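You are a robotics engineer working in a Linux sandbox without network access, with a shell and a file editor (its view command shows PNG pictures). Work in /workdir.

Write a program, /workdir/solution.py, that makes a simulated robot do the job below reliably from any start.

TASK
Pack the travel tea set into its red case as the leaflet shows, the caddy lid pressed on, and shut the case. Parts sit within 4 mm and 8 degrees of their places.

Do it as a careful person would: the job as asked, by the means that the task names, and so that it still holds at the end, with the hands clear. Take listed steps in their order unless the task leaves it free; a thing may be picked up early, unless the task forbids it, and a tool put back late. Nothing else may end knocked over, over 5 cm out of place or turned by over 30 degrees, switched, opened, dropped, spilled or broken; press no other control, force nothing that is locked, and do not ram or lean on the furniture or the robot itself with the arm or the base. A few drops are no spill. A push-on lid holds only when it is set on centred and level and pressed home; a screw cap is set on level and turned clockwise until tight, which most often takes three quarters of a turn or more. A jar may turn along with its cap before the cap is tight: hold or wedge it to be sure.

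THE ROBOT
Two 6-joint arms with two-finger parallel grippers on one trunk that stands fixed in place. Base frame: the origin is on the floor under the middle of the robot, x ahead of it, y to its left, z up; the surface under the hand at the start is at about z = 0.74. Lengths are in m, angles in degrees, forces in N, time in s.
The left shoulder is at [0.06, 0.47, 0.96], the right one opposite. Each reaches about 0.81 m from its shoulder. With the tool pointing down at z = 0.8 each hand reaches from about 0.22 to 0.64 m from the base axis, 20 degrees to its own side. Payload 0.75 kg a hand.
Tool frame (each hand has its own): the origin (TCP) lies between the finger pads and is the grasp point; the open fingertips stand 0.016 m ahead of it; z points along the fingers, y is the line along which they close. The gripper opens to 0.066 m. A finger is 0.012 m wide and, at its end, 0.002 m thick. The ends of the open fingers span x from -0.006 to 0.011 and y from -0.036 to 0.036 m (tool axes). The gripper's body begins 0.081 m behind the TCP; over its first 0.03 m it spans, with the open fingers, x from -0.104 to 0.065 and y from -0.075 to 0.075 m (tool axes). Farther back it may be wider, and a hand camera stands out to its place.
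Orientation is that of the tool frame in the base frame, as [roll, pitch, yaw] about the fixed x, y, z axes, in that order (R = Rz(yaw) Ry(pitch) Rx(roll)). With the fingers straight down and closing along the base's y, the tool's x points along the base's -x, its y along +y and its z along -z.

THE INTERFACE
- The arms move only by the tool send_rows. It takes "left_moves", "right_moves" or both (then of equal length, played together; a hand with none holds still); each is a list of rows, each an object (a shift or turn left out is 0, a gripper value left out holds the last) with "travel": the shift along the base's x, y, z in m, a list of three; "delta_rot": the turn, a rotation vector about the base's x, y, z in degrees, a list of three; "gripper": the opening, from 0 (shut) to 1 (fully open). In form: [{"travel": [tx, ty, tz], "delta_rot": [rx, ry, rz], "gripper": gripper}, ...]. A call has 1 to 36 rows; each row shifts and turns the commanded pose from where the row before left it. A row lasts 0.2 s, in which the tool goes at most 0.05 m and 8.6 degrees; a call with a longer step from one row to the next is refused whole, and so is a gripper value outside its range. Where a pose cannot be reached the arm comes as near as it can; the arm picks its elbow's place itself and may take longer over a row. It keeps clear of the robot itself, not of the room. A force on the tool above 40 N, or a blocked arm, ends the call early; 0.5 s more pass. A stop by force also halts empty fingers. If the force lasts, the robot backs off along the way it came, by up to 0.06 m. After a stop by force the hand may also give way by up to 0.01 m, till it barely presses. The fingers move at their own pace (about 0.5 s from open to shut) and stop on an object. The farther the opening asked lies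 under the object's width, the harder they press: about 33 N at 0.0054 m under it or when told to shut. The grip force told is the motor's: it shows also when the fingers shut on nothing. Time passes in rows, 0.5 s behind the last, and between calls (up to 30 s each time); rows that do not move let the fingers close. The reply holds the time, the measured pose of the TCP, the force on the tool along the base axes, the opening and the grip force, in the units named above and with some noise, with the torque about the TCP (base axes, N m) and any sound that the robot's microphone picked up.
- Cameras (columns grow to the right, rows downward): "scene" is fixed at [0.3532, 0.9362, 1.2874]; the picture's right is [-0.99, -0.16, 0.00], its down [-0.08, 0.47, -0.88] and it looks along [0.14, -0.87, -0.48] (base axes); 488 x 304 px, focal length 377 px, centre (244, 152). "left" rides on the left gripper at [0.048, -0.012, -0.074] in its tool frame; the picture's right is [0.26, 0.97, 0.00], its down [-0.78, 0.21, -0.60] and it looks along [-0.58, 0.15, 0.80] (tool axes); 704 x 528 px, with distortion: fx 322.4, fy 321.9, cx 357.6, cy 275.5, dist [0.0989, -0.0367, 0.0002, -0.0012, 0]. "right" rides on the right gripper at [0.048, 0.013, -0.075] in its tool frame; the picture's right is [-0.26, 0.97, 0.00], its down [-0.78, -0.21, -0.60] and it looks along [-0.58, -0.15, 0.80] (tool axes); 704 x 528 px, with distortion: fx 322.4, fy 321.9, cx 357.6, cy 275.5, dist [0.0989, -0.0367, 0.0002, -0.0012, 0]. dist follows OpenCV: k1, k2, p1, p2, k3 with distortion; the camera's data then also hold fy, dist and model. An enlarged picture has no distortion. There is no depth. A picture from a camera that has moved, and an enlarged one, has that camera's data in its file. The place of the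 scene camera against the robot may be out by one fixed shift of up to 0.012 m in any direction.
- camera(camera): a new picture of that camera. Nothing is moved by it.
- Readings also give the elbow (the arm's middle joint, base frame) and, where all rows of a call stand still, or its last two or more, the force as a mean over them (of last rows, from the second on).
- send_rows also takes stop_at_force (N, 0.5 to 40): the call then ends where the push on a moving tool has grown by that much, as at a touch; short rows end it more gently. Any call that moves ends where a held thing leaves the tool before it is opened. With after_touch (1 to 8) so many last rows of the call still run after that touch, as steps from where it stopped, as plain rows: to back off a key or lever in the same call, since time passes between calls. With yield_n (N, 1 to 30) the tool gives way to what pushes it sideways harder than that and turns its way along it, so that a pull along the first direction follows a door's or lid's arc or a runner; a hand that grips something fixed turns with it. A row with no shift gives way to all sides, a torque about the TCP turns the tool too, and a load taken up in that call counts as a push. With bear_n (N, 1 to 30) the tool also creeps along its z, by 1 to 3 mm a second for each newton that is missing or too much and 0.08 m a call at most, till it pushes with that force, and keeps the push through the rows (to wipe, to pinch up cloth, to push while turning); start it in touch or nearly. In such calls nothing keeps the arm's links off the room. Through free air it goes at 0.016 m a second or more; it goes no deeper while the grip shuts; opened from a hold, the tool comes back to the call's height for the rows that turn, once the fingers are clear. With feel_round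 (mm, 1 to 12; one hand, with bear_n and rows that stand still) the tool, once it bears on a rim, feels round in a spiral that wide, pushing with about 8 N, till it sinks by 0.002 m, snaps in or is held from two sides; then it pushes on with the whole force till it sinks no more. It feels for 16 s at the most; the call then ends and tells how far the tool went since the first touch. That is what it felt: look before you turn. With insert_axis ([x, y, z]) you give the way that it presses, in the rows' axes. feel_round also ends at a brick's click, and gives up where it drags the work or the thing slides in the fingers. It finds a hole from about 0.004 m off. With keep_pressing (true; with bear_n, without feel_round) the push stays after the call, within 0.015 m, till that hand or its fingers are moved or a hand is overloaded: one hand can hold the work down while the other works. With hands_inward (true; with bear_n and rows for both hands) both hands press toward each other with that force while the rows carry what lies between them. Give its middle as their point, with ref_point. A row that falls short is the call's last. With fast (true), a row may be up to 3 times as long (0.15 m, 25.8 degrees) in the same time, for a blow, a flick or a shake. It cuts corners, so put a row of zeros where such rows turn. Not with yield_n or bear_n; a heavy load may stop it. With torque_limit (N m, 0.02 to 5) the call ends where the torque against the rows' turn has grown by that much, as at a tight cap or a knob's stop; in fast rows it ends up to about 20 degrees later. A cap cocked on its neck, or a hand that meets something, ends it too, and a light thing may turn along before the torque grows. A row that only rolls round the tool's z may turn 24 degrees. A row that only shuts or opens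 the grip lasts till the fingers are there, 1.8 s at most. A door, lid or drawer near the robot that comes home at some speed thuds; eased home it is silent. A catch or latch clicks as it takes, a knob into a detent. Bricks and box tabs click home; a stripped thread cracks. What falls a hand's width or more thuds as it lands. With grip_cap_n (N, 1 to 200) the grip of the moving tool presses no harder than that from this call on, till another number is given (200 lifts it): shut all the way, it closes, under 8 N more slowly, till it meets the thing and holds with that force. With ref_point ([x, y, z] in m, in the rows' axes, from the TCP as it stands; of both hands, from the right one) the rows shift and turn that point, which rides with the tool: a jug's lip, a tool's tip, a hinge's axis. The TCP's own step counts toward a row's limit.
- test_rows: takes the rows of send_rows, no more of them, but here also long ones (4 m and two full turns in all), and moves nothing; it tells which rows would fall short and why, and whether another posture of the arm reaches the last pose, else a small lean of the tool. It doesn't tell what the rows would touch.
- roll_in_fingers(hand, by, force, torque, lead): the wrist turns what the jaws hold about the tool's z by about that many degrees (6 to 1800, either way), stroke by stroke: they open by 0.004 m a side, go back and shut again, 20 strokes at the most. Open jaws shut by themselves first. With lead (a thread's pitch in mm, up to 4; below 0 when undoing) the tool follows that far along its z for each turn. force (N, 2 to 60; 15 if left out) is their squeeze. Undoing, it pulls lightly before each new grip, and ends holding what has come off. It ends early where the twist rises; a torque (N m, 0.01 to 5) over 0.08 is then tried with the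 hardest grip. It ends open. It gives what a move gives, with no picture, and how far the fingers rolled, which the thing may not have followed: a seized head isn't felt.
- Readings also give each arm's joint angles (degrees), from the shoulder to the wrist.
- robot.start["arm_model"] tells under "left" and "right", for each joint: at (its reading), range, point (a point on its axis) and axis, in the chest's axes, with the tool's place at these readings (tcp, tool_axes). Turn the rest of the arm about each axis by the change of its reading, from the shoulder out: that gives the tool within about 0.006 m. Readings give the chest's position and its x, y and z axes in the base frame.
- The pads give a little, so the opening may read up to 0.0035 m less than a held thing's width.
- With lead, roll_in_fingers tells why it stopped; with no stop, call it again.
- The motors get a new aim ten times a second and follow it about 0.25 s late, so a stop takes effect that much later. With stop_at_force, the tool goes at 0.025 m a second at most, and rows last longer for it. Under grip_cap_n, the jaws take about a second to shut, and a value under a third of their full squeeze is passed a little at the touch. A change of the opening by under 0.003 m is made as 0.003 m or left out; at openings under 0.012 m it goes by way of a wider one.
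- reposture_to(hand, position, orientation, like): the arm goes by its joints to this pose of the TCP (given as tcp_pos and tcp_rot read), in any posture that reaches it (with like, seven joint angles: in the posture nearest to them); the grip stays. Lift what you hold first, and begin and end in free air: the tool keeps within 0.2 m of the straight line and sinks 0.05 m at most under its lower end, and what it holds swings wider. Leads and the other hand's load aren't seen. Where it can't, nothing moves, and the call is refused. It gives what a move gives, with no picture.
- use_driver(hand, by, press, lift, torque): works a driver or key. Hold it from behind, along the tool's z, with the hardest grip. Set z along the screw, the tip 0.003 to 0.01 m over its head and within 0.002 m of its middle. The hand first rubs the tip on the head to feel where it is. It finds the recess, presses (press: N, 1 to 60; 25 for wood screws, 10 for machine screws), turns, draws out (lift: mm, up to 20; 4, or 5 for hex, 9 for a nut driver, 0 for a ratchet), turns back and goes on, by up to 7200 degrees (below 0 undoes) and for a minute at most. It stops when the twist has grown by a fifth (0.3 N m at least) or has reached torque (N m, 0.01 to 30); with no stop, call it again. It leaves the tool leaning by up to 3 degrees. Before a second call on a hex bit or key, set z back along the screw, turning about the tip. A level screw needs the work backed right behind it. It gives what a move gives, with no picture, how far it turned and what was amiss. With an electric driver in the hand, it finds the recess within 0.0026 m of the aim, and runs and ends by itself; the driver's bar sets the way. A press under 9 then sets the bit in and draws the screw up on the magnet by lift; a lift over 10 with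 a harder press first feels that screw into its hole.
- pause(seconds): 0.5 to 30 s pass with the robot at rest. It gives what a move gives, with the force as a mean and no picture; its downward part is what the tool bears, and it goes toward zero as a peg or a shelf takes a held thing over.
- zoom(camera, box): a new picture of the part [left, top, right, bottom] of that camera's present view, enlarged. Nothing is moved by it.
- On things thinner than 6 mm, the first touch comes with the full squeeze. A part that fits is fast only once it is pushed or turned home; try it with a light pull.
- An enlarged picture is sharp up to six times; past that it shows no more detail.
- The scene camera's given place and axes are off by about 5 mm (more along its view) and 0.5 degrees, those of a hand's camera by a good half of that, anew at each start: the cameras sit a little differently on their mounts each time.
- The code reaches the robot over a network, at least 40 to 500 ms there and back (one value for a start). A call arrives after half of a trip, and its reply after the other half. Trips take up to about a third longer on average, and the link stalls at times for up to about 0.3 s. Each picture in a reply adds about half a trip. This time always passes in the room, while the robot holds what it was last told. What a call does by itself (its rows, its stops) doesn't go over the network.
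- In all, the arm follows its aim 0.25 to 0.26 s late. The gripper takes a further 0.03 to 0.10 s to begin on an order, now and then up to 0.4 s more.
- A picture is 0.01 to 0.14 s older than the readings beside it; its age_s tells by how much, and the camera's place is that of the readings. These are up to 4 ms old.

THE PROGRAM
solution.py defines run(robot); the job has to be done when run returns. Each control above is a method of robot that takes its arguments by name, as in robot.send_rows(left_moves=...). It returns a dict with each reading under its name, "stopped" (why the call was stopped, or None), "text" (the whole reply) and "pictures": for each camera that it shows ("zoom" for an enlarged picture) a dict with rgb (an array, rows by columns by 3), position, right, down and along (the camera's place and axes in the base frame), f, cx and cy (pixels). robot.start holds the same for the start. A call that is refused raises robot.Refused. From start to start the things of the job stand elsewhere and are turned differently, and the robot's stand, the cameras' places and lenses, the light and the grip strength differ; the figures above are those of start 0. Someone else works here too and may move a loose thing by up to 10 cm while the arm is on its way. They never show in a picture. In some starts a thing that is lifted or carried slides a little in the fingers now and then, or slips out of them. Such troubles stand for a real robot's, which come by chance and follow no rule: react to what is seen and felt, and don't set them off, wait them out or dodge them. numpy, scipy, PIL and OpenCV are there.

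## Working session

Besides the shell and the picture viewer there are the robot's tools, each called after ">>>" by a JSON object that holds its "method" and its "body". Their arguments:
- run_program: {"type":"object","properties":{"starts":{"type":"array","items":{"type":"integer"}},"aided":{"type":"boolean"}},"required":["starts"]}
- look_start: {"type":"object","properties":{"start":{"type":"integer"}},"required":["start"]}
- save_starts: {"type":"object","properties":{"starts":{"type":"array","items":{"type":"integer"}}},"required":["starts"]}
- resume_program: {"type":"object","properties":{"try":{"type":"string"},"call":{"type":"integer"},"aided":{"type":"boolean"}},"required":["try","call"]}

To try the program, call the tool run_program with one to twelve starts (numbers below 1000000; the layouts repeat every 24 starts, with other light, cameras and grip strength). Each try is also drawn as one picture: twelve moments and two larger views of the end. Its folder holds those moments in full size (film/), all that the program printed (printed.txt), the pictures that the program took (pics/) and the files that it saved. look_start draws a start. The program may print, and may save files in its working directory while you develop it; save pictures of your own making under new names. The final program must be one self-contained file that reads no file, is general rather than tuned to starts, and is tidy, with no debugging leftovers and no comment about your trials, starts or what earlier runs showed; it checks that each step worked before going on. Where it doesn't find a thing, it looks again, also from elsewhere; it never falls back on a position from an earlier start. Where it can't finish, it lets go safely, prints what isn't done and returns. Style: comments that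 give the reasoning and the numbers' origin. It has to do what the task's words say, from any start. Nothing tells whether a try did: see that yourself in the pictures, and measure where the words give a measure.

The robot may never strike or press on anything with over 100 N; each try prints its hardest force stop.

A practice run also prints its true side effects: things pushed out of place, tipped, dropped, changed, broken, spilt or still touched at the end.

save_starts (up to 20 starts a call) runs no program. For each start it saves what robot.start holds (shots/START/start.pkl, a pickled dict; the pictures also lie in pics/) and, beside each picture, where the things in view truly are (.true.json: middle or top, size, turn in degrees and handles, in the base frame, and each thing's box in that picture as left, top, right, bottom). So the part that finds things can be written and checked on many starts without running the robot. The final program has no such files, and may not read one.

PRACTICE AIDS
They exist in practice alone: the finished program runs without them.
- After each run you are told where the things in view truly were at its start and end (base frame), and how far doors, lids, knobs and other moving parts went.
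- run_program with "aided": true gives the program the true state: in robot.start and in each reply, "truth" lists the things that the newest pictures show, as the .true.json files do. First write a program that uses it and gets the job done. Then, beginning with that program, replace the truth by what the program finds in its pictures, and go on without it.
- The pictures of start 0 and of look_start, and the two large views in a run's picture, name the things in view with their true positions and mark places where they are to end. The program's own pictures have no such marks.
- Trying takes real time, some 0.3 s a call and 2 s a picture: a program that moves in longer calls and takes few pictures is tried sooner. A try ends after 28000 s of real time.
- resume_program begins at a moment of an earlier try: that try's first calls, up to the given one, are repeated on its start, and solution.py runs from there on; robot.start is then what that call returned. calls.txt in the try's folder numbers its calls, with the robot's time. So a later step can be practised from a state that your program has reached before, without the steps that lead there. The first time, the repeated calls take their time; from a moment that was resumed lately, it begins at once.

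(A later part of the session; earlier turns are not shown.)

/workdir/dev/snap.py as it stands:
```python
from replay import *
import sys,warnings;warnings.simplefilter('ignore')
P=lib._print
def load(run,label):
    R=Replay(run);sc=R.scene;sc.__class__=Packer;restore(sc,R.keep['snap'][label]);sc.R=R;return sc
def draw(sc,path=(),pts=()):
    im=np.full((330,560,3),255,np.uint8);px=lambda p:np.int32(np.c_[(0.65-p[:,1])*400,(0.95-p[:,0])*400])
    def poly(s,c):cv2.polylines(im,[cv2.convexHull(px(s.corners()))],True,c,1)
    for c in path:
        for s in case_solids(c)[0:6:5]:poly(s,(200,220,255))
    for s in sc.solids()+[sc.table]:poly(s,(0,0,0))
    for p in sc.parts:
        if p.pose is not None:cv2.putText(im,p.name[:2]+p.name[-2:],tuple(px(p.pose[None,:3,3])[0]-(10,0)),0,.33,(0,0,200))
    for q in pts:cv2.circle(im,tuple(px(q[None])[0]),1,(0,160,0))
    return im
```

```bash
cd /workdir && cat src/70_planning.py; cat dev/x17.tpl dev/mk17.sh dev/nn.sh
```

```text
# ---------------------------------------------------------------- choosing grips

HOVER = 22 * MM                             # how far above a thing the hand stops to look


@functools.cache
def grips_for(part):
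    """Tool poses, in the part's frame, in which it can be held, and how awkward each is."""
    tilts = np.arange(-45, 56, 5) * DEG
    if part.is_bar:
        # Past 25 degrees of lean, the far finger would pass over the tongs.
        leans = span(40 if part.kind == 'scoop' else 25, 5) * DEG
        ways = grid(np.arange(0, part.period - DEG, np.pi), tilts, leans, span(0.4, 0.4) * part.radius)
    elif part.spout is not None:
        ways = grid(np.r_[span(60, 7.5) - 90, span(60, 7.5) + 90] * DEG, tilts, (0,), (0,))
    elif isinstance(part, Toppled):
        ways = grid((0, np.pi), tilts, (0,), (part.grip_x,))
    else:
        ways = grid((0,), tilts, (0,), (0,))
    heading, tilt, lean, along = ways.T
    # Fingers that lean take the scoop by its near wall, which leans the same way.
    aside = -11.5 * MM * np.sign(lean) * (np.abs(lean) > 7 * DEG) * (part.kind == 'scoop')
    # The lower end of a tilted fingertip is what grips a bar's flat side, and it has to clear a knob's plate.
    has_knob = part.width < 0.02 and not part.is_bar
    places = np.c_[along, aside, part.grip_z + (4 * part.is_bar + 1.5 * has_knob) * MM * np.abs(np.sin(tilt))]
    grips = frame(places, tool_rotation(heading, tilt, lean)) @ frame(-PAD)
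    # With a little tilt the camera sees both the foot of the part and what is under it.
    # A thin knob, though, would swing into line with the fingers.
    best_tilt = 0 if has_knob else 10 * DEG
    # The picture ends 43 mm from the fingers; only with both ends in it can a bar be placed lengthwise.
    unseen = part.is_bar * np.maximum(part.radius + np.cos(heading) * along - 43 * MM, 0)
    awkward = ((1 + part.is_tight) * ((tilt - best_tilt) / (30 * DEG)) ** 2
               + np.abs(lean) / (10 * DEG) + np.abs(along) / 0.08 + np.minimum(unseen / 0.02, 1.3))
    if part.spout is not None:              # the fingers have to pass it on their way down
        fingers = np.concatenate([finger_corners(part.width, side, np.arange(0, 50, 4)) for side in (-1, 1)])
        passing = carry(grips, fingers)[:, None] + grid((0,), (0,), np.arange(0, 0.03, 0.005))[:, None]
        clear = part.solids(np.eye(4))[-1].distance(passing).min((1, 2)) > 4 * MM
        grips, awkward = grips[clear], awkward[clear]
    return grips, awkward


def width_in(part, grip):
    """How wide the part is where that grip takes it: off its middle, that is its 3 mm wall."""
    return 3 * MM if abs(carry(grip, PAD[None])[0, 1]) > 6 * MM else part.width


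def settled(part, grips):
    """The grips as they are once the part is lifted: it rolls until it lies flat against the fingers."""
    lean = np.arcsin(grips[:, 2, 1])
    roll = np.clip(lean, -7 * DEG, 7 * DEG) * (part.kind == 'scoop') - lean     # the slant of the scoop's wall
    rotations = Rotation.from_rotvec(np.cross(grips[:, :3, 1], UP) * (roll / np.cos(lean))[:, None]).as_matrix()
    return frame(carry(grips, PAD[None])[:, 0], rotations @ grips[:, :3, :3]) @ frame(-PAD)


def opening_for(width):
    return min(width + 13 * MM, FULL_OPEN)


def clear_of(part, tools):
    """From a grip, the tool pose with the fingertips just above the part."""
    return shifted(tools, (part.height - part.grip_z + 9 * MM) * UP)


def backed_off(part, tools):
    """From a grip, the tool pose from which to look at the part: back along the camera's line of sight."""
    return clear_of(part, tools) @ frame(HOVER * np.array([0.44, 0, -0.9]))


class Planner(Scene):
    """Chooses which hand takes a part and how, and where to set it down for another grip."""

    def cramp(self, arm, stations, solids, opening, spare=1.0, fine=False):
        """How cramped the arm is over some stations (stations x choices x pose); infinite if it can't be there.

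        A plan is made with something to spare, as the move itself will come out a little different.
        For fine work it counts more that the arm isn't stretched, for then it moves in jerks.
        """
        leeway = arm.leeway(stations).min(0)
        cramp = np.full(len(leeway), np.inf)
        near = leeway > (4 * spare - 3) * DEG
        if near.any():
            room = np.min([arm.clearance(tools[near], solids, opening) for tools in stations], 0)
            twist = np.abs(arm.joints_for(stations[0][near])[:, 5])
            stretch = np.maximum(1 - leeway[near] / (15 * DEG), 0)
            cramp[near] = np.where(room < spare * 3 * MM, np.inf, 3 * np.maximum(1 - room / (12 * MM), 0) ** 2
                                   + (6 if fine else 2) * stretch ** 2 + 0.15 * twist)
        return cramp

    def strain(self, arm, part, pose, grips, spare=1.0):
        """For each grip, how cramped it is with the part at that pose.

        The part may be turned in any way that leaves it looking the same; the best turns are returned too.
        """
        turns = upright((0, 0, 0), np.arange(0, 359 * DEG, part.period or 10 * DEG))
        tools = (pose @ turns @ grips[:, None]).reshape(-1, 4, 4)
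        stations = np.array([tools, shifted(tools, (part.depth + HOVER) * UP), backed_off(part, tools)])
        supports = self.supports(part, pose)
        strain = self.cramp(arm, stations, self.solids([part] + supports), opening_for(part.width),
                            spare, fine=bool(supports))
        if supports:                        # they only leave room for fingers that don't lean
            strain[np.abs(tools[:, 2, 1]) > np.sin(10 * DEG)] = np.inf
        strain = strain.reshape(len(grips), -1)
        return strain.min(1), turns[strain.argmin(1)]

    def at_seat(self, part, pose):
        return part is part.standing and norm((pose - part.seat(self.case))[:2, 3]) < 0.02

    def supports(self, part, pose):
        """What a part at that pose stands in or on, other than the table."""
        if part.below is not None and self.at_seat(part, pose):
            return [part.below] + self.supports(part.below, pose)
        return ['tray'] * int(pose[2, 3] > TABLE + 9 * MM)

    def grips_at(self, part, pose, usable=slice(None)):
        """For each arm and each of the part's grips, what it costs at that pose."""
        grips, awkward = grips_for(part)
        costs = np.full((2, len(grips)), np.inf)
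        costs[:, usable] = [self.strain(arm, part, pose, grips[usable])[0] for arm in self.arms]
        return costs + awkward

    def seating(self, part):
        """The same at the part's seat. Past 45 degrees of tilt the camera sees that edge on."""
        grips, awkward = grips_for(part)
        if isinstance(part, Toppled):       # it is only to be stood up, in a grip that the standing part has too
            tilt = np.arctan2(*-(inverse(part.rest) @ grips)[:, 2, :3:2].T)
            return np.tile(np.where(np.abs(tilt - 5 * DEG) < 51 * DEG, awkward + tilt ** 2, np.inf), (2, 1))
        grazing = grips[:, 2, 0] < -np.sin(47 * DEG)
        return (self.grips_at(part, part.seat(self.case), np.abs(grips[:, 2, 1]) < 0.01)
                + np.where(grazing, np.inf if part.play < MM else 0.5, 0))

    def retaking(self, arm, part, pose, costs):
        """About the least that it costs to take a part from a pose, if its grips have these costs besides."""
        order = np.argsort(costs)[:np.isfinite(costs).sum()]
        for some in (order[:25], order[::3]) if part.period else (order[:3], order):
            least = np.min(costs[some] + self.strain(arm, part, pose, grips_for(part)[0][some])[0])
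            if np.isfinite(least):
                break
        return least

    def stopover(self, part, arm, grips, costs, onward):
        """The best free place on the table for a part that is brought in one of these grips.

        onward tells what each arm and grip cost for the step after.
        Returns the whole cost, the grip's number and the part's pose there.
        """
        takers = np.flatnonzero(np.isfinite(onward).any(1))
        best = (np.inf, 0, None)
        if len(takers) == 0:
            return best
        places = grid(np.arange(0.22, 0.72, 0.01), span(0.62, 0.01), [TABLE + 0.01] * (4 if part.period else 1))
        poses = upright(places - 0.01 * UP, self.random.uniform(-np.pi, np.pi, len(places)))
        # The part lies within its half width of these points.
        core = carry(poses, grid(np.unique(span(1, 0.5) * (part.radius - part.half_width)),
                                 (0, -0.015)[:1 + (part.spout is not None)], (0.01, 0.05)))
        room = np.min([solid.distance(core) for solid in self.solids(without=[part])]
                      + [5 * MM - self.table.distance(core)], (0, 2)) - part.half_width
        ranges = np.array([norm((places - who.shoulder)[:, :2]) for who in self.arms])
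        # Beyond 0.56 m from a shoulder the hand has to tilt more and more.
        stretch = np.maximum(ranges - 0.56, 0) / 0.1
        hassle = 2 * np.maximum(1 - room / 0.04, 0) + norm(places - part.pose[:3, 3]) + norm(
            places - part.seat(self.case)[:3, 3])
        promise = hassle + stretch[self.arms.index(arm)] ** 2 + stretch[takers].min(0) ** 2
        promise += self.random.uniform(0, 1.5, len(places)) + np.where(room > 12 * MM, 0, np.inf)
        for tried, k in enumerate(np.argsort(promise)[:min(np.isfinite(promise).sum(), 500)]):
            if tried > (150 if part.period else 40) and np.isfinite(best[0]):
                break
            pose = poses[k]
            there = costs + self.strain(arm, part, pose, grips)[0] + hassle[k]
            if there.min() + onward.min() < best[0]:
                away = min(self.retaking(self.arms[t], part, pose, onward[t]) for t in takers)
                best = min(best, (there.min() + away, there.argmin(), pose), key=lambda plan: plan[0])
        return best

    def plan(self, part, keep_off=None):
        """The arm and the grip with which to take a part, and a stopover's pose if it needs one.

        With keep_off, the part is only to be set aside, out of the way of these solids.
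        """
        grips, awkward = grips_for(part)
        taking = self.grips_at(part, part.pose)
        for arm, grip in part.failed:       # so that the same slant isn't tried over and over
            taking[self.arms.index(arm)] += 0.6 * (norm(grips[:, 2, :3] - grip[2, :3]) < 8 * DEG)
        onward = np.array([awkward, awkward]) if keep_off else self.seating(part)
        direct = taking + onward - awkward + (np.inf if keep_off else 0)
        plans = [(costs.min(), arm, costs.argmin(), None) for arm, costs in zip(self.arms, direct)]
        for arm, costs in zip(self.arms, taking):
            if costs.min() + 2 < direct.min():          # a second grip counts as 2
                some = np.argsort(costs)[:min(np.isfinite(costs).sum(), 40 if part.period else 12)]
                with self.supposing(more=keep_off or ()):
                    cost, k, pose = self.stopover(part, arm, settled(part, grips[some]), costs[some], onward)
                plans.append((cost + 2, arm, some[k], pose))
        cost, arm, k, stopover = min(plans, key=lambda plan: plan[0])
        if not np.isfinite(cost):
            raise Trouble(f'neither hand can move the {part.name} from where it is')
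        self.noted = dict(cost=cost, direct=direct.min(), grip=Rotation.from_matrix(grips[k][:3, :3] @ DOWN).as_euler('ZYX', degrees=True) * [1, -1, 1], via=None if stopover is None else stopover[:2, 3])  #DEV
        return arm, self.strain(arm, part, part.pose, grips[k:k + 1])[1][0] @ grips[k], stopover

    def alone(self, part):
        """For planning: the scene with no other part on the table."""
        return self.supposing(gone=[other for other in self.loose_parts() if other is not part])

    def plan_clearing(self, part, keep_off=None):
        """For a part that others hinder: the one to set aside first, and the plan for that."""
        with self.alone(part):
            arm, grip, stopover = self.plan(part, keep_off)
        spots = [carry(part.pose @ grip, -0.04 * UP[None])[0]] + ([] if stopover is None else [stopover[:3, 3]])
        needed = [Solid(frame(spot), (0.12, 0.12, 0.12), True) for spot in spots]
        tight = spots[-1 if np.isfinite(self.grips_at(part, part.pose).min()) else 0]
        for other in sorted(self.loose_parts(), key=lambda other: norm(other.pose[:2, 3] - tight[:2]))[:4]:
            if other is not part:
                with contextlib.suppress(Trouble):
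                    return other, *self.plan(other, needed + (keep_off or []))
        raise Trouble(f'no room can be made for moving the {part.name}')

    def plan_push(self, places, without):
        """The arm and the tool pose with which shut fingers bear on one of the places, and their point that does."""
        number, heading, tilt = grid(range(len(places)), np.arange(0, 360, 15) * DEG, np.arange(0, 50, 5) * DEG).T
        tips = PAD + np.outer(tilt > 0, (5 * MM, 0, 0))         # tilted, the fingertips touch with their lower end
        tools = frame(places[number.astype(int)], tool_rotation(heading, tilt)) @ frame(-tips)
        stations = np.array([tools, shifted(tools, HOVER * UP)])
        costs = np.array([self.cramp(arm, stations, self.solids(without), 0) + (tilt / (20 * DEG)) ** 2
                          + (arm is not self.busy) for arm in self.arms])
        who, k = np.unravel_index(costs.argmin(), costs.shape)
        if not np.isfinite(costs[who, k]):
            raise Trouble('neither hand can press there')
        return self.arms[who], tools[k], tips[k]

    # -- the case's lid

    def handle_grips(self, angle, ways):
        """Tool poses round the handle's bar. A way is the dip about the bar, the tilt along it, and the roll."""
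        dip, tilt, roll = ways.T
        rotations = turn('x', -dip - np.pi / 2) @ turn('y', tilt) @ turn('z', roll)
        return lid_pose(self.case, angle) @ frame(HANDLE, rotations) @ frame((-PAD[0], 0, -4 * MM))

    def plan_lid(self, count=18):
        """The cost of shutting the lid by its handle, the arm, and the lid's angles with the hand's way at each.

        The round bar turns freely in the fingers, so the hand may take another slant at each angle.
        """
        ways = grid(span(80, 5), span(40, 10), (0, 180)) * DEG
        angles = np.linspace(self.lid_angle, 0, count)
        change = np.sum(((ways[:, None] - ways) * [1, 2, 100]) ** 2, -1) / max(angles[0] - angles[1], DEG) ** 2
        plans = []
        for arm in self.arms:
            total, before = np.zeros(len(ways)), []
            for angle in angles:
                tools = self.handle_grips(angle, ways)
                stations = [tools] + [tools @ frame((0, 0, -0.03))] * int(angle in angles[[0, -1]])
                with self.supposing(lid_angle=angle, gone=self.parts):
                    cramp = self.cramp(arm, np.array(stations), self.solids(['handle', 'lost']), 16 * MM)
                before.append(np.argmin(total + 0.2 * change, 1))
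                total = np.min(total + 0.2 * change, 1) + cramp
            chosen = [total.argmin()]
            for earlier in before[:0:-1]:
                chosen.insert(0, earlier[chosen[0]])
            plans.append((total.min() / count, arm, np.c_[angles, ways[chosen]]))
        return min(plans, key=lambda plan: plan[0])

    # -- where the case has to stand

    def can_take(self, part):
        """Whether a hand gets at a part with some ease, once the others are out of the way."""
        with self.alone(part):
            return self.grips_at(part, part.pose).min() < 9

    def can_pack(self, part):
        """Whether the hands can bring a part to its seat, once those before it are in theirs."""
        earlier = [other for other in self.loose_parts() if self.parts.index(other) < self.parts.index(part)]
        with self.alone(part), contextlib.suppress(Trouble):
            for other in earlier:
                other.pose = other.seat(self.case)
            return self.seating(part).min() < 4 and bool(self.plan(part))
        return False

    def is_workable(self):
        """Whether the hands can pack each loose part and shut the lid; those by the lid are the likeliest to fail."""
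        parts = sorted(self.loose_parts(), key=lambda part: norm((part.pose - lid_pose(self.case, 0))[:3, 3]))
        return all(map(self.can_take, parts)) and self.plan_lid(6)[0] < 3 and all(map(self.can_pack, parts))

    def handovers(self, case):
        """Roughly how many parts would have to change hands; an arm works up to 0.68 m from its shoulder."""
        return sum(min(max(norm((pose[:3, 3] - arm.shoulder)[:2]) for pose in (part.pose, part.seat(case)))
                       for arm in self.arms) > 0.68 for part in self.loose_parts())

    def slide_to(self, goal, swing):
        """Poses of the case as it is slid to the goal: straight there, then turned by swing on the spot."""
        middle = frame((0, 46 * MM, 0))     # of what the tray and the open lid cover together
        start, end = self.case @ middle, goal @ middle
        there = frame(end[:3, 3], start[:3, :3])
        turns = upright((0, 0, 0), np.linspace(0, swing, int(abs(swing) / (4 * DEG)) + 2)[1:])
        return np.r_[straight(start, there, 12 * MM), there @ turns] @ inverse(middle)

    def obstacles(self, path, movable):
        """Those of the movable parts that the case would come near on that path, or None if it meets anything else."""
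        def gaps(points):
            local = carry(inverse(np.r_[[self.case], path]), points)
            return np.min([solid.distance(local).min(1) for solid in case_solids(np.eye(4), self.lid_angle)], 0)

        corners = carry(path, np.concatenate([solid.corners() for solid in case_solids(np.eye(4), self.lid_angle)]))
        if (min(solid.distance(corners).min() for solid in self.body + self.fixtures + walls_round(self.table)) < 0.015
                or self.table.distance(path[:, :3, 3]).max() > -0.09):
            return None
        near = [(part, gaps(part.corners(part.pose))) for part in self.loose_parts()]
        # A part that is close already does no harm if the case draws away from it.
        if any(gap.min() < min(10 * MM, gap[0] - MM) for part, gap in near if part not in movable):
            return None
        return [part for part, gap in near if part in movable
                and (gap.min() < min(25 * MM, gap[0] - 2 * MM) or gap[3:].min(initial=1) < 12 * MM)]

    def plan_case(self):
        """The easiest slide after which the case faces the robot and all can be reached.

        Returns its goal and swing, and the parts that have to be set aside first.
        """
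        options, movable = [], [part for part in self.loose_parts() if self.can_take(part)]
        for x, y, yaw in grid(np.arange(0.36, 0.49, 0.02), span(0.24, 0.02), np.array([-100, -90, -80]) * DEG):
            goal, short = upright((x, y, self.case[2, 3]), yaw), wrap(yaw - yaw_of(self.case))
            if self.table.distance(case_solids(goal)[0].corners()).max() > -0.01:
                continue
            for swing in [short] + [short - np.sign(short) * 2 * np.pi] * int(abs(short) > 2):
                path = self.slide_to(goal, swing)
                parts = self.obstacles(path, movable)
                if parts is not None:       # setting a part aside is as much work as 20 steps of the slide
                    options.append((len(path) + 20 * (len(parts) + self.handovers(goal)), goal, swing, parts))
        for _, goal, swing, parts in sorted(options, key=lambda option: option[0]):
            with self.supposing(case=goal, gone=parts):
                if self.is_workable():
                    note('case to', goal[:2, 3], yaw_of(goal) / DEG, swing / DEG, *[part.name for part in parts])  #DEV
                    return goal, swing, parts
        raise Trouble('there is no place for the case at which all can be reached')

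    def plan_stroke(self, path):
        """The arm and the grip that take the case furthest along a path, its width, and how many steps that is."""
        # The foam can be pinched between two holes, or with the wall: x, y, heading, width.
        pinches = np.array([(x, -100.8, 0, 24.5) for x in (-108, -36, 36, 108)]
                           + [(x, -64.5, 90, 24) for x in (-145, -72, 0, 72, 145)]
                           + [(-142, 57.7, 90, 32), (-51.6, 57.7, 90, 36), (40, 57.7, 90, 37), (134, 57.7, 90, 48)])
        number, flip, tilt, lean = grid(range(len(pinches)), (0, 180), span(45, 15), span(15, 15)).T
        x, y, heading, width = pinches[number.astype(int)].T
        grips = frame(np.c_[x, y, 0 * x - 9] * MM,
                      tool_rotation((heading + flip) * DEG, tilt * DEG, lean * DEG)) @ frame(-PAD)
        plans = []
        for arm in self.arms:
            cramps = []
            for case in [self.case, *path]:
                with self.supposing(case=case):
                    stations = np.array([case @ grips, shifted(case @ grips, 0.04 * UP)])
                    cramps.append(self.cramp(arm, stations, self.solids(['tray']), 0.045))
            worst = np.maximum.accumulate(cramps)
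            steps = np.sum(worst < 2.5, 0) - 1
            # Far from the middle, the pinch has more twist to bear.
            costs = (worst[steps, np.arange(len(grips))] + (tilt / 30) ** 2 + np.abs(lean) / 3
                     + np.hypot(x, y - 30) / 50 - steps)
            k = costs.argmin()
            plans.append((costs[k], arm, grips[k], width[k] * MM, steps[k]))
        _, arm, grip, width, steps = min(plans, key=lambda plan: plan[0])
        if steps < 1:
            raise Trouble('neither hand can slide the case')
        note('stroke', arm.side, carry(grip, PAD[None])[0] / MM, tilt_of(grip @ frame((0, 0, 0), DOWN)) / DEG, steps, 'of', len(path))  #DEV
        return arm, grip, width, steps
def brief(sc,step,*things):
    for attempt in range(3):
        try:
            if sc.unsure:sc.regroup()
            sc.unsure=False;mark(' '.join([step.__name__]+[x.name for x in things])+"'"*attempt);step(*things);return attempt
        except Trouble as trouble:
            print('Trouble:',trouble);sc.unsure=True
            if 'nowhere' in str(trouble):break
    raise Trouble('no')
def drop(sc,part,off):
    arm,grip,stopover=sc.plan(part)
    while stopover is not None:
        sc.bring(part,arm,grip,stopover);arm,grip,stopover=sc.plan(part)
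    sc.take(arm,part,grip)
    sc.carry_over(arm,shifted(part.seat(sc.case),np.r_[off,0]*MM),part.depth+HOVER)
    part.pose=arm.tool@arm.hold
    arm.set_fingers(arm.opening+8*MM);arm.send([arm.aim]*5)
    arm.held=None;sc.lose(part);sc.unsure=True
def said(part):
    for n,k,o in LOG[::-1]:
        for t in o.get('truth',[]):
            if t['name'].endswith(part.kind) and (part.kind!='cup' or norm(np.array(t['centre'][:2])-part.seat(SC[0].case)[:2,3])<.06):
                return np.round((inverse(part.seat(SC[0].case))@np.r_[t['centre'],1])[:3]/MM-(0,0,part.height/2/MM)).tolist(),t.get('tilt',0)
def run(robot):
    sc=resumed(Packer,robot,'@RUN','pack @PART')
    r=robot.pause(seconds=0.5)
    for a in sc.arms: a.read(r)
    trials=@TRIALS
    k0=[p.name for p in sc.parts].index('@PART')
    for k in range(k0,len(sc.parts)):
        part=sc.parts[k].standing
        if not any(n in trials for n in [p.name for p in sc.parts[k:]]):break
        for off in trials.get(part.name,[]):
            part.packed=part.is_home=False;part.failed=[]
            mark(f'drop {part.name} {off}')
            try:drop(sc,part,off)
            except Trouble as t:
                _print('no drop',part.name,str(t)[:60]);sc.unsure=True;sc.insist(sc.pack,part);continue
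            mark(f'dropped {part.name} {off}');n=len(LOG)
            sc.withdraw(sc.busy);View(sc.busy);lay=said(part)
            try:t=brief(sc,sc.pack,part)
            except Trouble:
                _print('FAILED',part.name,off,lay,n);return
            _print('ok',part.name,off,lay,'troubles',t,said(part),n)
        if not part.packed:sc.insist(sc.pack,part)
#!/bin/bash
# mk17.sh RUN PART TRIALS
cd /workdir; sed "s/@RUN/$1/; s/@PART/$2/g; s/@TRIALS/$3/" dev/x17.tpl > dev/x17.py; python3 dev/build.py dev/x17.py
#!/bin/bash
# nn.sh [from-pattern] [lines]: the telling notes of the newest run
f=$(ls -d /workdir/runs/*/ | sort | tail -1)notes.txt
awk -v p="${1:-=====}" 'index($0,p){f=1} f' $f | grep "=====\|resting\|lodged\|toppled\|taken\|PRINT\|plan \|STOPPED" | cut -c1-125 | head -${2:-40}
```

```bash
cd /workdir && sed -n 1,165p src/90_packing.py; cat src/50_finding.py | sed -n 160,199p; grep -n "roll\b" src/*.py
```

```text
# ---------------------------------------------------------------- packing

FIRM = 34                                   # N: push fits and catches take up to 25, the joints' friction some more


class Packer(Watcher):
    """Does the job, looking before and after each step."""

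    unsure = False                          # whether there has been trouble since things were last seen
    under_way = False                       # whether a slide of the case has been begun and not ended

    # -- taking and leaving

    def reach_down(self, arm, tool):
        """Lowers the open fingers round what they are to grip."""
        left = arm.creep(PAD, carry(tool, PAD[None])[0], 7 * MM, 20 * MM)
        arm.relax()
        if left > 3 * MM:
            raise Trouble('something is in the way of the fingers')

    def take(self, arm, part, grip):
        arm.width = width_in(part, grip)
        self.travel(arm, backed_off(part, part.pose @ grip), opening_for(arm.width))
        view = View(arm)
        self.see_part([view], part)
        self.review(view, but=part)
        arm.settle(clear_of(part, part.pose @ grip), 3 * MM)
        self.reach_down(arm, part.pose @ grip)
        self.see_part([View(arm)], part)
        arm.set_fingers(arm.width - 10 * MM)            # far enough under its width for the full squeeze
        note('opening', arm.opening / MM, 'width', part.width / MM)  #DEV
        arm.held, arm.hold = part, inverse(arm.tool) @ part.pose
        arm.hold[1, 3] -= carry(arm.hold @ grip, PAD[None])[0, 1]       # the fingers centre it
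        arm.hold = inverse(settled(part, inverse(arm.hold)[None])[0])
        arm.settle(shifted(arm.tool, (HOVER + part.depth * bool(self.supports(part, part.pose))) * UP), 6 * MM)
        self.check_grip(arm, grip)

    def check_grip(self, arm, grip):
        """Looks at a part just lifted, and sets it back if it has slid so far that it would swing or fall."""
        part, stood = arm.held, arm.held.pose
        if not self.see_held(View(arm)) and part.kind == 'tongs':
            self.roll_over(arm)
            raise self.lose(part)
        meant, found = (carry(tool, PAD[None])[0, 2] for tool in (grip, inverse(arm.hold)))
        # A part that holds is seen within 5 mm of its grip; tilted fingertips span about as much in height.
        if found > max(meant + 5 * MM, part.height - 5 * MM):
            arm.touch_down(arm.hold[:3, 3], stood[:3, 3])
            self.let_go(arm)
            part.pose = stood
            raise Trouble(f'the {part.name} has slid to the fingertips')

    def carry_over(self, arm, pose, height):
        """Brings the held part above a pose. Returns the turn, if any, that it is best set down with."""
        strain, turns = self.strain(arm, arm.held, pose, inverse(arm.hold)[None], spare=0)
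        if not np.isfinite(strain[0]):
            raise Trouble(f'the {arm.held.name} cannot be set down as it is held')
        self.travel(arm, shifted(pose @ turns[0] @ inverse(arm.hold), height * UP))
        return turns[0]

    def let_go(self, arm):
        """Opens the fingers and lifts them off. Returns a view from there."""
        part = arm.held
        arm.relax()
        part.pose, arm.held = arm.tool @ arm.hold, None
        arm.set_fingers(opening_for(arm.width))
        gripping = arm.tool
        arm.settle(clear_of(part, gripping), 5 * MM)
        arm.glide(backed_off(part, gripping))
        return View(arm)

    def set_aside(self, arm, pose):
        part = arm.held
        pose = pose @ self.carry_over(arm, pose, HOVER)
        view = View(arm)
        self.see_held(view)
        self.review(view)
        arm.settle(shifted(pose @ inverse(arm.hold), HOVER / 2 * UP), 3 * MM)
        arm.touch_down(arm.hold[:3, 3], pose[:3, 3])
        note('aside', ((arm.tool @ arm.hold)[:3, 3] - pose[:3, 3]) / MM)  #DEV
        view = self.let_go(arm)
        part.pose = upright((*part.pose[:2, 3], TABLE), yaw_of(part.pose))
        self.see_part([view], part)

    def put_down(self, arm):
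        """Sets the held part on the table, at a place from which it can be taken afresh."""
        seating = self.seating(arm.held)
        for onward in (seating, np.zeros(seating.shape)):       # in a grip that will seat it, or else in any
            pose = self.stopover(arm.held, arm, inverse(arm.hold)[None], np.zeros(1), onward)[2]
            if pose is not None:
                return self.set_aside(arm, pose)
        raise Trouble(f'there is no place to put the {arm.held.name} down')

    def stand_up(self, arm):
        """Sets the toppled part in the fingers on its foot, and looks which way round it then stands."""
        arm.hold = arm.hold @ arm.held.rest
        part = arm.held = self.exchange(arm.held, arm.held.standing)
        part.seen_at(arm.tool @ arm.hold)
        self.put_down(arm)
        self.lose(part)
        self.find_lost()

    def roll_over(self, arm):
        """For tongs that have fallen on their side: sets them down on one edge, to tip onto the next face.

        Their section is square, so they tip at 45 degrees; at 55 the gripper's body would touch the table.
        """
        part, middle = arm.held, arm.held.height / 2 * UP
        holds = arm.hold @ frame(middle, turn('x', np.array([-50, 50]) * DEG)) @ frame(-np.sqrt(2) * middle)
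        _, k, pose = self.stopover(part, arm, inverse(holds), np.zeros(2), np.zeros((2, len(grips_for(part)[0]))))
        if pose is None:
            raise Trouble(f'there is no place to turn the {part.name} over')
        arm.hold = holds[k]
        self.carry_over(arm, pose, HOVER)
        self.review(View(arm))
        arm.settle(shifted(pose @ inverse(arm.hold), HOVER / 2 * UP), 3 * MM)
        arm.touch_down(arm.hold[:3, 3], pose[:3, 3])
        arm.relax()
        part.pose, arm.held = pose, None
        arm.set_fingers(arm.width + 4 * MM)
        arm.glide(arm.tool @ frame((0, 0, -0.05)))      # straight up, the lower finger would tip them back

    # -- seating

    def take_aim(self, arm):
        """One picture of the held part and its seat: most errors are the same for both, and drop out."""
        view, part = View(arm), arm.held
        if not self.see_held(view):
            raise Trouble(f'the {part.name} cannot be made out in the fingers')
        self.see_case(view)
        if part.below is not None:
            fit = self.fit_home([view], part.below, 2 * MM)
            if fit.hits > 25 and fit.share > 0.5:
                # It is off its own seat by no more than its play. The rest is an error in the case's place.
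                off = (fit.pose - part.below.seat(self.case))[:3, 3]
                self.put_case(shifted(self.case, off * (1 - part.below.play / max(norm(off), part.below.play))))
                part.below.pose = fit.pose

    def insert(self, arm, seat, beyond):
        """Lowers the held part into a seat, or else lifts it off again. Tells whether it is well inside."""
        part = arm.held
        # A bar's length is hard to judge. So the end by the camera goes in first, a little short, and
        # slides up to the slot's end, aiming that far beyond it; the slot's sides then guide the rest.
        ahead = np.array([part.is_bar * np.sign(arm.hold[0, 0]), 0, 0])
        first = arm.hold @ frame(part.radius * ahead)
        entry = seat @ frame((part.radius - 3.5 * MM) * ahead, turn('y', 4 * DEG * ahead[0]))
        inside, onward = entry[:3, 3] + (part.depth - 3 * MM) * UP, seat[:3, :3] @ ahead
        # Only a little way up: should the stopper have caught after all, the caddy stays in its hole.
        above = shifted(entry @ inverse(first), (part.depth + 8 * MM) * UP)
        arm.settle(above, 3 * MM)
        arm.creep(first[:3, 3], inside + 5.5 * MM * UP, 3 * MM, 20 * MM)
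        if arm.creep(first[:3, 3], inside, 1.5 * MM, 7 * MM) < 1.5 * MM:
            if part.is_bar:
                arm.creep(first[:3, 3], inside + (4.5 * MM + beyond) * onward, 2 * MM, 7 * MM, onward)
            gripped = carry(inverse(arm.hold), PAD[None]) * np.abs(ahead)
            left = arm.creep(carry(arm.hold, gripped)[0], carry(seat, gripped + beyond * ahead)[0],
                             3 * MM, (3 if part.is_tight else 9) * MM)
            if part.is_tight or left < 0.6 * part.depth:    # what is tight goes no deeper by itself
                return True
        arm.glide(above)
        return False

    def work_in(self, arm, spin):
        """Aims and inserts until the held part is in its seat. Tells whether it got there."""
        count += seen.sum(1)
    poses = poses[np.argsort(-votes / count)[:len(poses) // 10]]
    return locate(views, part.outline, poses, 3, [2 * MM] * 3 + [4 * DEG] * 3)


def turned_to_spout(views, part, pose):
    """The pose, turned so that the spout's outline lies on edges and has the part's own colour within it."""
    poses = pose @ upright((0, 0, 0), np.arange(360) * DEG)
    within = (part.spout[:, 0] + part.spout[:, 0].mean(0)) / 2
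    off = np.array([off_colour(views, part, pose, within) for pose in poses])
    return ranked(views, part.spout, poses[off < off.min() + 0.2], 1.5)[0]


def fit_standing(views, part, guess, afresh=True):
    """Fits a part that stands upright near the guess; afresh, it may be any way round."""
    outline = part.outline
    nearest = min(norm(view.eye[:3, 3] - guess[:3, 3]) for view in views)
    width = np.clip(1.5 * MM * views[0].lens.focal[0] / nearest, 1, 4)
    shifts = span(6 * MM, 1.5 * MM)
    if part.is_bar:
        across = small_move(grid((0,), shifts, (0,), (0,), (0,), span(6, 1.5) * DEG))
        guess = locate(views, outline, guess @ across, width, STANDING).pose
        # Only the ends tell how far along the bar lies, and which way round.
        along = small_move(grid(span(28 if afresh else 8, 1) * MM, (0,), (0,), (0,), (0,), (0, afresh * np.pi)))
        guess = ranked(views, outline[np.abs(outline[:, 1, 0]) < 0.5], guess @ along, 1.5)[0]
    else:
        guess = locate(views, outline, guess @ frame(grid(shifts, shifts, (0,))), width, STANDING).pose
    if afresh and part.spout is not None:
        guess = turned_to_spout(views, part, guess)
    return Fit(views, part.edges(), guess, STANDING, (3, 2))


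def fit_askew(views, part, outline, guess):
    """Fits a part near the guess that may stand proud, slant or, if it is a bar, have rolled."""
    if part.is_bar:
        pivot, slants = frame(part.height / 2 * UP), (span(40, 10), span(4, 2), span(5, 2.5))
    else:
        pivot, slants = frame(part.rims[0][1] * UP), (span(30, 5), span(30, 5), np.zeros(1))
    moves = small_move(grid(*[span(4, 2) * MM] * 3, *[slant * DEG for slant in slants]))
    return locate(views, outline, guess @ pivot @ moves @ inverse(pivot), 2, [2 * MM] * 3 + [3 * DEG] * 3)
src/20_things.py:105:        self.roll = 0.0                     # how far a bar has rolled from that pose
src/20_things.py:112:        """Notes a pose. Fingers that shut on a rolled bar set it straight, so its roll is kept apart."""
src/20_things.py:113:        self.roll = self.is_bar * np.arctan2(pose[2, 1], pose[2, 2])
src/20_things.py:115:        self.pose, self.lost_at = pose @ frame(middle, turn('x', -self.roll)) @ frame(-middle), None
src/30_arm.py:4:# arm's pitch below level, the elbow's bend, the forearm's roll, the wrist's bend and its roll.
src/60_scene.py:79:        """A tool pose as heading, range and height from the shoulder, swing off plumb, and roll."""
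src/60_scene.py:87:        heading, reach, z, pitch, lean, roll = polars.T
src/60_scene.py:89:        return frame(place, turn('z', heading) @ turn('y', pitch) @ turn('x', lean) @ turn('z', roll) @ DOWN)
src/60_scene.py:110:        brink = np.maximum(self.table.distance(tools[:, :3, 3]) + 0.08, 0)      # from there a part may roll off
src/70_planning.py:52:    roll = np.clip(lean, -7 * DEG, 7 * DEG) * (part.kind == 'scoop') - lean     # the slant of the scoop's wall
src/70_planning.py:53:    rotations = Rotation.from_rotvec(np.cross(grips[:, :3, 1], UP) * (roll / np.cos(lean))[:, None]).as_matrix()
src/70_planning.py:233:        """Tool poses round the handle's bar. A way is the dip about the bar, the tilt along it, and the roll."""
src/70_planning.py:234:        dip, tilt, roll = ways.T
src/70_planning.py:235:        rotations = turn('x', -dip - np.pi / 2) @ turn('y', tilt) @ turn('z', roll)
src/90_packing.py:200:        return max(norm([*aside, proud]) / (4 * MM), norm([tilt_of(off), twist, part.roll]) / (6 * DEG))
```

```bash
cd /workdir && cat src/20_things.py | sed -n 75,245p; cat src/50_finding.py | sed -n 1,50p
```

```text
class Part:
    """A part of the set. Its frame lies in the middle of its foot, turned like the case's once packed.

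    Sizes are given in mm. shape lists stacked cylinders as (radius, top), or one bar as (half
    length, half width, top). rings lists circles as (radius, z) or (radius, z, overhang). grip
    is the fingertips' height and the width there. The part goes on the one below, or in the foam,
    with its foot at the height rise; it is then sunk into that by depth, with that much play.
    """

    def __init__(self, name, shape, rings, grip, depth, play, below=None, rise=None, extra=()):
        self.name, self.kind, self.below = name, name.rstrip(' 1234'), below
        self.stack = below.stack if below else name
        self.shape = np.array(shape) * MM
        self.is_bar = self.shape.shape[1] == 3
        self.radius, self.half_width, self.height = self.shape[:, [0, -2, -1]].max(0)
        self.grip_z, self.width = np.array(grip) * MM
        self.depth, self.play = depth * MM, play * MM
        self.rims = [np.array(ring) * MM for ring in rings if len(ring) == 2]
        # Where two rims lie at the very top, the inner one is the opening.
        self.bore = min([radius for radius, z in self.rims[1:] if z - self.rims[0][1] < MM], default=0.0)
        self.outline = np.concatenate([circle(ring[0] * MM, ring[1] * MM, (0, 0), *ring[2:]) for ring in rings]
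                                      + list(extra))
        self.spout = None                   # its outline, if there is one
        self.walls = []                     # where it is a true cylinder: radius, from z, to z
        self.period = 0.0                   # the least turn that leaves it looking the same
        self.offset = frame((0, 0, rise * MM) if below else (*{**HOLES, **SLOTS}[name][:2], -self.depth))
        self.is_tight = False               # whether it has to be pressed home
        self.snaps = False                  # whether that can be heard
        self.pose = None                    # None while it isn't known
        self.roll = 0.0                     # how far a bar has rolled from that pose
        self.lost_at = None                 # where it was last, if it has gone from there
        self.failed = []                    # the arms and grips with which it has come to trouble
        self.packed = self.is_home = False
        self.standing, self.toppled = self, None        # the same part upright, and on its side if it can lie so

    def seen_at(self, pose):
        """Notes a pose. Fingers that shut on a rolled bar set it straight, so its roll is kept apart."""
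        self.roll = self.is_bar * np.arctan2(pose[2, 1], pose[2, 2])
        middle = self.height / 2 * UP
        self.pose, self.lost_at = pose @ frame(middle, turn('x', -self.roll)) @ frame(-middle), None

    def solids(self, pose=None):
        pose = self.pose if pose is None else pose
        feet = np.r_[0, self.shape[:-1, -1]]
        solids = [Solid.between(pose, (-size[0], -size[-2], foot), (size[0], size[-2], size[-1]), not self.is_bar)
                  for size, foot in zip(self.shape, feet)]
        if self.spout is not None:
            solids.append(Solid.between(pose, self.spout[:, 0].min(0), self.spout[:, 0].max(0)))
        return solids

    def edges(self, sunk=False):
        """Its outline with the spout; sunk leaves out what its seat covers."""
        outline = self.outline if self.spout is None else np.r_[self.outline, self.spout]
        return outline[outline[:, 0, 2] >= sunk * self.depth]

    def flanks(self, eye):
        """The sides of its walls, from a place in its frame. Seen side on, little else tells how far off it is."""
        bearing, far = np.arctan2(eye[1], eye[0]), norm(eye[:2])
        return [moved(line((radius, 0, low), (radius, 0, high), 2 * MM, (0, -side, 0)),
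                      upright((0, 0, 0), bearing + side * np.arccos(radius / far)))
                for radius, low, high in self.walls if far > 2 * radius for side in (-1, 1)]

    def underside(self):
        """Points all over what a round part can rest on: its foot, its walls and their steps."""
        rings, inner, foot = [], 0.0, 0.0
        for radius, top in self.shape:
            if radius > inner:
                rings += [(step, foot) for step in np.arange(radius, inner, -3 * MM)]
                rings += [(radius, z) for z in np.arange(top, foot, -4 * MM)]
            inner, foot = radius, top
        return np.concatenate([circle(*ring, count=36)[:, 0] for ring in rings])

    def corners(self, pose):
        return np.concatenate([solid.corners() for solid in self.solids(pose)])

    def seat(self, case):
        """Where it belongs: on the part below as that was last seen, else as the leaflet has it."""
        if self.below is None:
            return case @ self.offset
        return (self.below.pose if self.below.packed else self.below.seat(case)) @ self.offset


class Toppled(Part):
    """A round part on its side, its top toward +x. It rests on the edge of its foot, and its axis slopes up."""

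    def __init__(self, part, foot_radius, slope):
        vars(self).update(vars(part))
        # The standing part's frame in this one. A spout rolls to the underside.
        self.rest = (frame((-part.height / 2, 0, 0), turn('y', np.pi / 2 - slope))
                     @ upright((-foot_radius, 0, 0), np.pi / 2))
        ends = [circle(*part.rims[0], overhang=0), circle(foot_radius, 0) * [[1], [1], [-1]]]
        ends += [circle(foot_radius, 0, overhang=slope)] * int(part.outline[:, 0, 2].min() > 2 * MM)
        self.outline = moved(np.concatenate([part.outline] + ends), self.rest)
        self.radius = self.half_width = np.hypot(part.radius, part.height / 2)
        self.height = self.outline[:, 0, 2].max()
        self.shape = np.array([(self.radius, self.height)])
        self.grip_x, _, self.grip_z = carry(self.rest, part.grip_z * UP[None])[0] - MM * UP
        self.spout, self.walls, self.period, self.is_tight = None, [], 2 * np.pi, False


def spout_outline(reach, z, slope, length, end_radius, root_radius):
    """A spout toward -y: its end face and its sides, which stand out from the pot only from above or behind."""
    end = frame((0, -reach * MM, z * MM), turn('x', (90 - slope) * DEG))
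    sides = [line(*carry(end, np.array([(side * end_radius, 0, 0), (side * root_radius, 0, -length)]) * MM),
                  1.5 * MM, end[:3, 1]) for side in (-1, 1)]
    return np.concatenate([moved(circle(end_radius * MM, 0, count=24), end)] + sides)


def edge(start, end, facing=UP, step=4):
    return line(np.array(start) * MM, np.array(end) * MM, step * MM, facing)


def tongs_outline():
    """Two arms, 3 mm thick and 16 mm tall, joined by a block at the -x end. Its edges are rounded off."""
    end, outer, inner, top, foot = 69.8, 7.85, 5.15, 15.4, 0.6
    edges = [edge((x, -inner, top), (x, inner, top), step=1) for x in (-end, -50)]
    edges.append(edge((-end, -inner, foot), (-end, inner, foot), (-1, 0, -0.05), 1))
    for side in (-1, 1):
        outward = (0, side, -0.1)
        edges += [edge((-end, side * outer, top), (end, side * outer, top)),
                  edge((-50, side * inner, top), (end, side * inner, top)),
                  edge((-end, side * outer, foot), (end, side * outer, foot), outward),
                  edge((end, side * 6, top), (end, side * 7, top), step=0.2)]
        edges += [edge((x, side * outer, 2), (x, side * outer, 14), outward, 2) for x in (-end, end)]
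    return edges


def scoop_outline():
    """Half a pipe with a 3 mm wall, open upward."""
    edges = [edge((-42.5, y, 16), (42.5, y, 16)) for y in (-14, -11, 11, 14)]
    for end in (-1, 1):
        face = frame(np.array([end * 42.5, 0, 14]) * MM, turn('y', end * np.pi / 2))
        inner, outer = (moved(circle(radius * MM, 0, count=28), face) for radius in (11, 14))
        inner[:, 2] = UP
        edges += [ring[ring[:, 0, 2] < 15 * MM] for ring in (inner, outer)]
    return edges


def tea_set():
    """The parts, in the leaflet's order."""
    tongs = Part('tongs', [(70, 8, 16)], [], (8, 16), 7, 1.0, extra=tongs_outline())
    scoop = Part('scoop', [(42.5, 14, 16)], [], (8, 28), 7, 1.0, extra=scoop_outline())
    teapot = Part('teapot', [(27, 16), (30, 57)], [(27.2, 57.2), (23.6, 57.2), (25.3, 0, 0.25)], (35, 60), 16, 3)
    basket = Part('basket', [(22, 35), (27, 45)], [(27, 45), (20.5, 45), (27, 35.7, 0), (19.8, 1.3, 0.25)],
                  (38, 54), 35, 3, teapot, 22)
    pot_lid = Part('teapot lid', [(19, 7), (26, 10), (8.5, 23.5)],
                   [(26, 10), (8.5, 23.1), (25.9, 7.3, 0), (18.4, 0.4, 1.1)], (14, 17), 7, 1.4, basket, 38)
    jug = Part('jug', [(28, 66)], [(28, 66), (25, 66), (28.1, 46, 0), (28.1, 40, 0), (25, 0, 0.1)], (50, 56), 16, 2)
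    strainer = Part('strainer', [(22, 14), (29, 24)], [(29, 24), (26, 24), (29, 14, 0)], (16, 58), 14, 5, jug, 52)
    caddy = Part('caddy', [(25, 48), (21.5, 60)],
                 [(21.6, 59.9), (19.6, 60), (25, 47.6, 0), (25.3, 43.1, 0), (25.3, 39.9, 0), (25, 0, 0)],
                 (35, 50), 16, 0.7)
    stopper = Part('stopper', [(19, 7), (21.5, 9), (7, 21)],
                   [(21.5, 9), (6, 21), (7, 9, 0), (21.2, 6.7, 0), (18.5, 0.6, 0.5)], (13, 14), 7, 0.6, caddy, 53)
    caddy_lid = Part('caddy lid', [(25, 32)], [(25.2, 30.7), (16, 32), (13, 32), (25.2, 0, 0)],
                     (20, 50), 12, 0.4, caddy, 48)
    cups = [Part(f'cup {k}', [(22, 14), (25, 36)], [(25, 36), (22.5, 36)], (24, 48), 16, 5)
            for k in (1, 2, 3, 4)]
    teapot.spout = spout_outline(39.3, 56.3, 66, 12, 3.9, 5)
    jug.spout = spout_outline(34.1, 63.9, 55, 7, 4.4, 5.6)
    caddy.walls = np.array([(25.1, 1, 39), (22.4, 50, 59)]) * MM
    tongs.period = teapot.period = jug.period = 2 * np.pi
    scoop.period = np.pi
    stopper.is_tight = caddy_lid.is_tight = caddy_lid.snaps = True
    for part, foot_radius, slope in [(teapot, 25.3, 10), (basket, 19.8, 12), (jug, 25, 5), (caddy, 25, 0),
                                     (caddy_lid, 25.2, 0)] + [(cup, 19, 12) for cup in cups]:
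        part.toppled = Toppled(part, foot_radius * MM, slope * DEG)
    return [tongs, scoop, teapot, basket, pot_lid, jug, strainer, caddy, stopper, caddy_lid, *cups]




def foam_colour(view, case):
    """The logarithms of the foam's colour in a view that shows it."""
    places = grid(span(FOAM_HALF[0], 0.01), span(FOAM_HALF[1], 0.01), (0,))
    return np.median(view.colours(carry(case, places[foam_pattern(places[:, :2]) > 0])), 0)


# ---------------------------------------------------------------- finding the other things

STANDING = [0.01, 0.01, 1 * MM, 0.1 * DEG, 0.1 * DEG, 5 * DEG]     # the spread of a thing on a known level


def search_leaflet(views):
    """The pose in which the leaflet covers the most paper in all views, or None."""
    chart = Chart((0.4, -1.0), (1.25, 1.0), 6 * MM)
    rows = []
    for share in np.linspace(0.02, 0.98, 5):
        row = line(LEAFLET * (-1, share, share), LEAFLET * (1, share, share), chart.cell)
        paper = 0
        for view in views:
            colours, seen = chart.draw(view, TABLE + row[0, 0, 2])
            colours -= view.arm.white
            # Paper is bluer than foam and wood by 0.15 or more, and twice as bright as the walls.
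            white = np.minimum((colours[..., 2] - colours[..., 0] - 0.06) / 0.04, (colours[..., 2] + 0.35) / 0.1)
            paper += seen * np.tanh(cv2.morphologyEx(white, cv2.MORPH_CLOSE, np.ones((9, 9))))     # over the print
        rows.append((row, paper))
    yaws = np.arange(-180, 0, 2) * DEG
    scores = np.array([sum(correlate(paper, chart.kernel(moved(row, upright((0, 0, 0), yaw)))) for row, paper in rows)
                       for yaw in yaws])
    corners = LEAFLET * [(-1, 0, 0), (1, 0, 0), (1, 1, 1), (-1, 1, 1)]
    outline = np.concatenate([line(corners[k], corners[k - 1], 0.01) for k in range(4)])
    fit = max((Fit(views, outline, upright((*chart.places[i, j], TABLE), yaws[scores[:, i, j].argmax()]),
                   STANDING, (20, 20, 14, 8, 5), signed=True) for i, j in chart.peaks(scores.max(0), 4)),
              key=lambda fit: fit.hits)
    note('leaflet', scores.max() / 5, fit.hits, fit.share, fit.pose[:3, 3] / MM, yaw_of(fit.pose) / DEG)  #DEV
    return fit.pose if fit.hits > 60 and fit.share > 0.35 else None


def search_table(views):
    """The table's top as a solid: the rectangle that takes in the most wood and the least else."""
    chart = Chart((0.05, -0.9), (1.2, 0.72), 4 * MM)
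    wood = np.zeros(chart.places.shape[:2], np.float32)
    for view in views:
        colours, seen = chart.draw(view, TABLE)
        warmth = colours[..., 0] - colours[..., 2]
        central = (seen > 0) & np.all(np.abs(chart.places - (0.55, 0)) < (0.2, 0.55), -1)
        if central.sum() > 1000:            # red over blue is 0.25 lower on walls and floor
            wood += seen * np.tanh((warmth - np.median(warmth[central]) + 0.125) / 0.04)
```

```bash
cd /workdir && ls runs | tail -20; for d in runs/058* runs/059*; do echo $d; cat $d/printed.txt | head -20; done; cat dev/t113.py; cat dev/sub.py
```

```text
047_start128
047_start129
047_start130
047_start131
047_start132
047_start133
047_start134
047_start135
048_start130
049_start130
050_start130
051_start130
052_start130
053_start130
054_start130
055_start130
056_start130
057_start130
058_start130
059_start130
runs/058_start130
FAILED tongs (7, 3) ([-2.0, 2.0, 4.0], 90) 50
runs/059_start130
ok tongs (7, 3) ([0.0, 2.0, 3.0], 62) troubles 1 ([-0.0, 2.0, 3.0], 62) 47
ok scoop (-12, 5) ([-3.0, -6.0, 4.0], 11) troubles 0 ([1.0, 3.0, -0.0], 2) 101
ok teapot (-6, -8) ([5.0, -4.0, 0.0], 0) troubles 0 ([5.0, -3.0, 0.0], 0) 180
ok basket (0, -8) ([-4.0, 2.0, 24.0], 41) troubles 0 ([-0.0, 0.0, -0.0], 0) 210
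ok basket (-8, -15) ([15.0, -8.0, 36.0], 0) troubles 0 ([-1.0, 2.0, -1.0], 0) 286
FAILED jug (-6, -10) ([-8.0, -1.0, 9.0], 40) 430
from snap import *
sc=load('059_start130','pack jug');jug=sc.parts[5]
P(np.round(inverse(jug.seat(sc.case))@jug.pose,2))
grips,awk=grips_for(jug);tools=jug.pose@grips
for arm in sc.arms:
    st=np.array([tools,shifted(tools,(jug.depth+HOVER)*UP),backed_off(jug,tools)])
    lee=arm.leeway(st).min(0)>DEG;level=np.abs(tools[:,2,1])<np.sin(10*DEG)
    a=np.isfinite(sc.cramp(arm,st,sc.solids([jug,'tray']),opening_for(jug.width)));b=np.isfinite(sc.cramp(arm,st,sc.solids([jug]),opening_for(jug.width)))
    room=np.min([arm.clearance(t,sc.solids([jug]),opening_for(jug.width)) for t in st],0)
    P(arm.side,len(grips),'reach',lee.sum(),'level',(lee&level).sum(),'free',a.sum(),'free+level',(a&level).sum(),'free w tray',b.sum(),np.sort(room[lee]/MM)[-5:].round(1))
def sub(p,*pairs):
    p='/workdir/src/'+p;s=open(p).read()
    for a,b in zip(pairs[::2],pairs[1::2]):
        assert s.count(a)==1,(p,a,s.count(a)); s=s.replace(a,b)
    open(p,'w').write(s)
def cut(p,a,b,new):
    p='/workdir/src/'+p;s=open(p).read();i=s.index(a);j=s.index(b,i) if b else len(s)
    open(p,'w').write(s[:i]+new+s[j:])
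```

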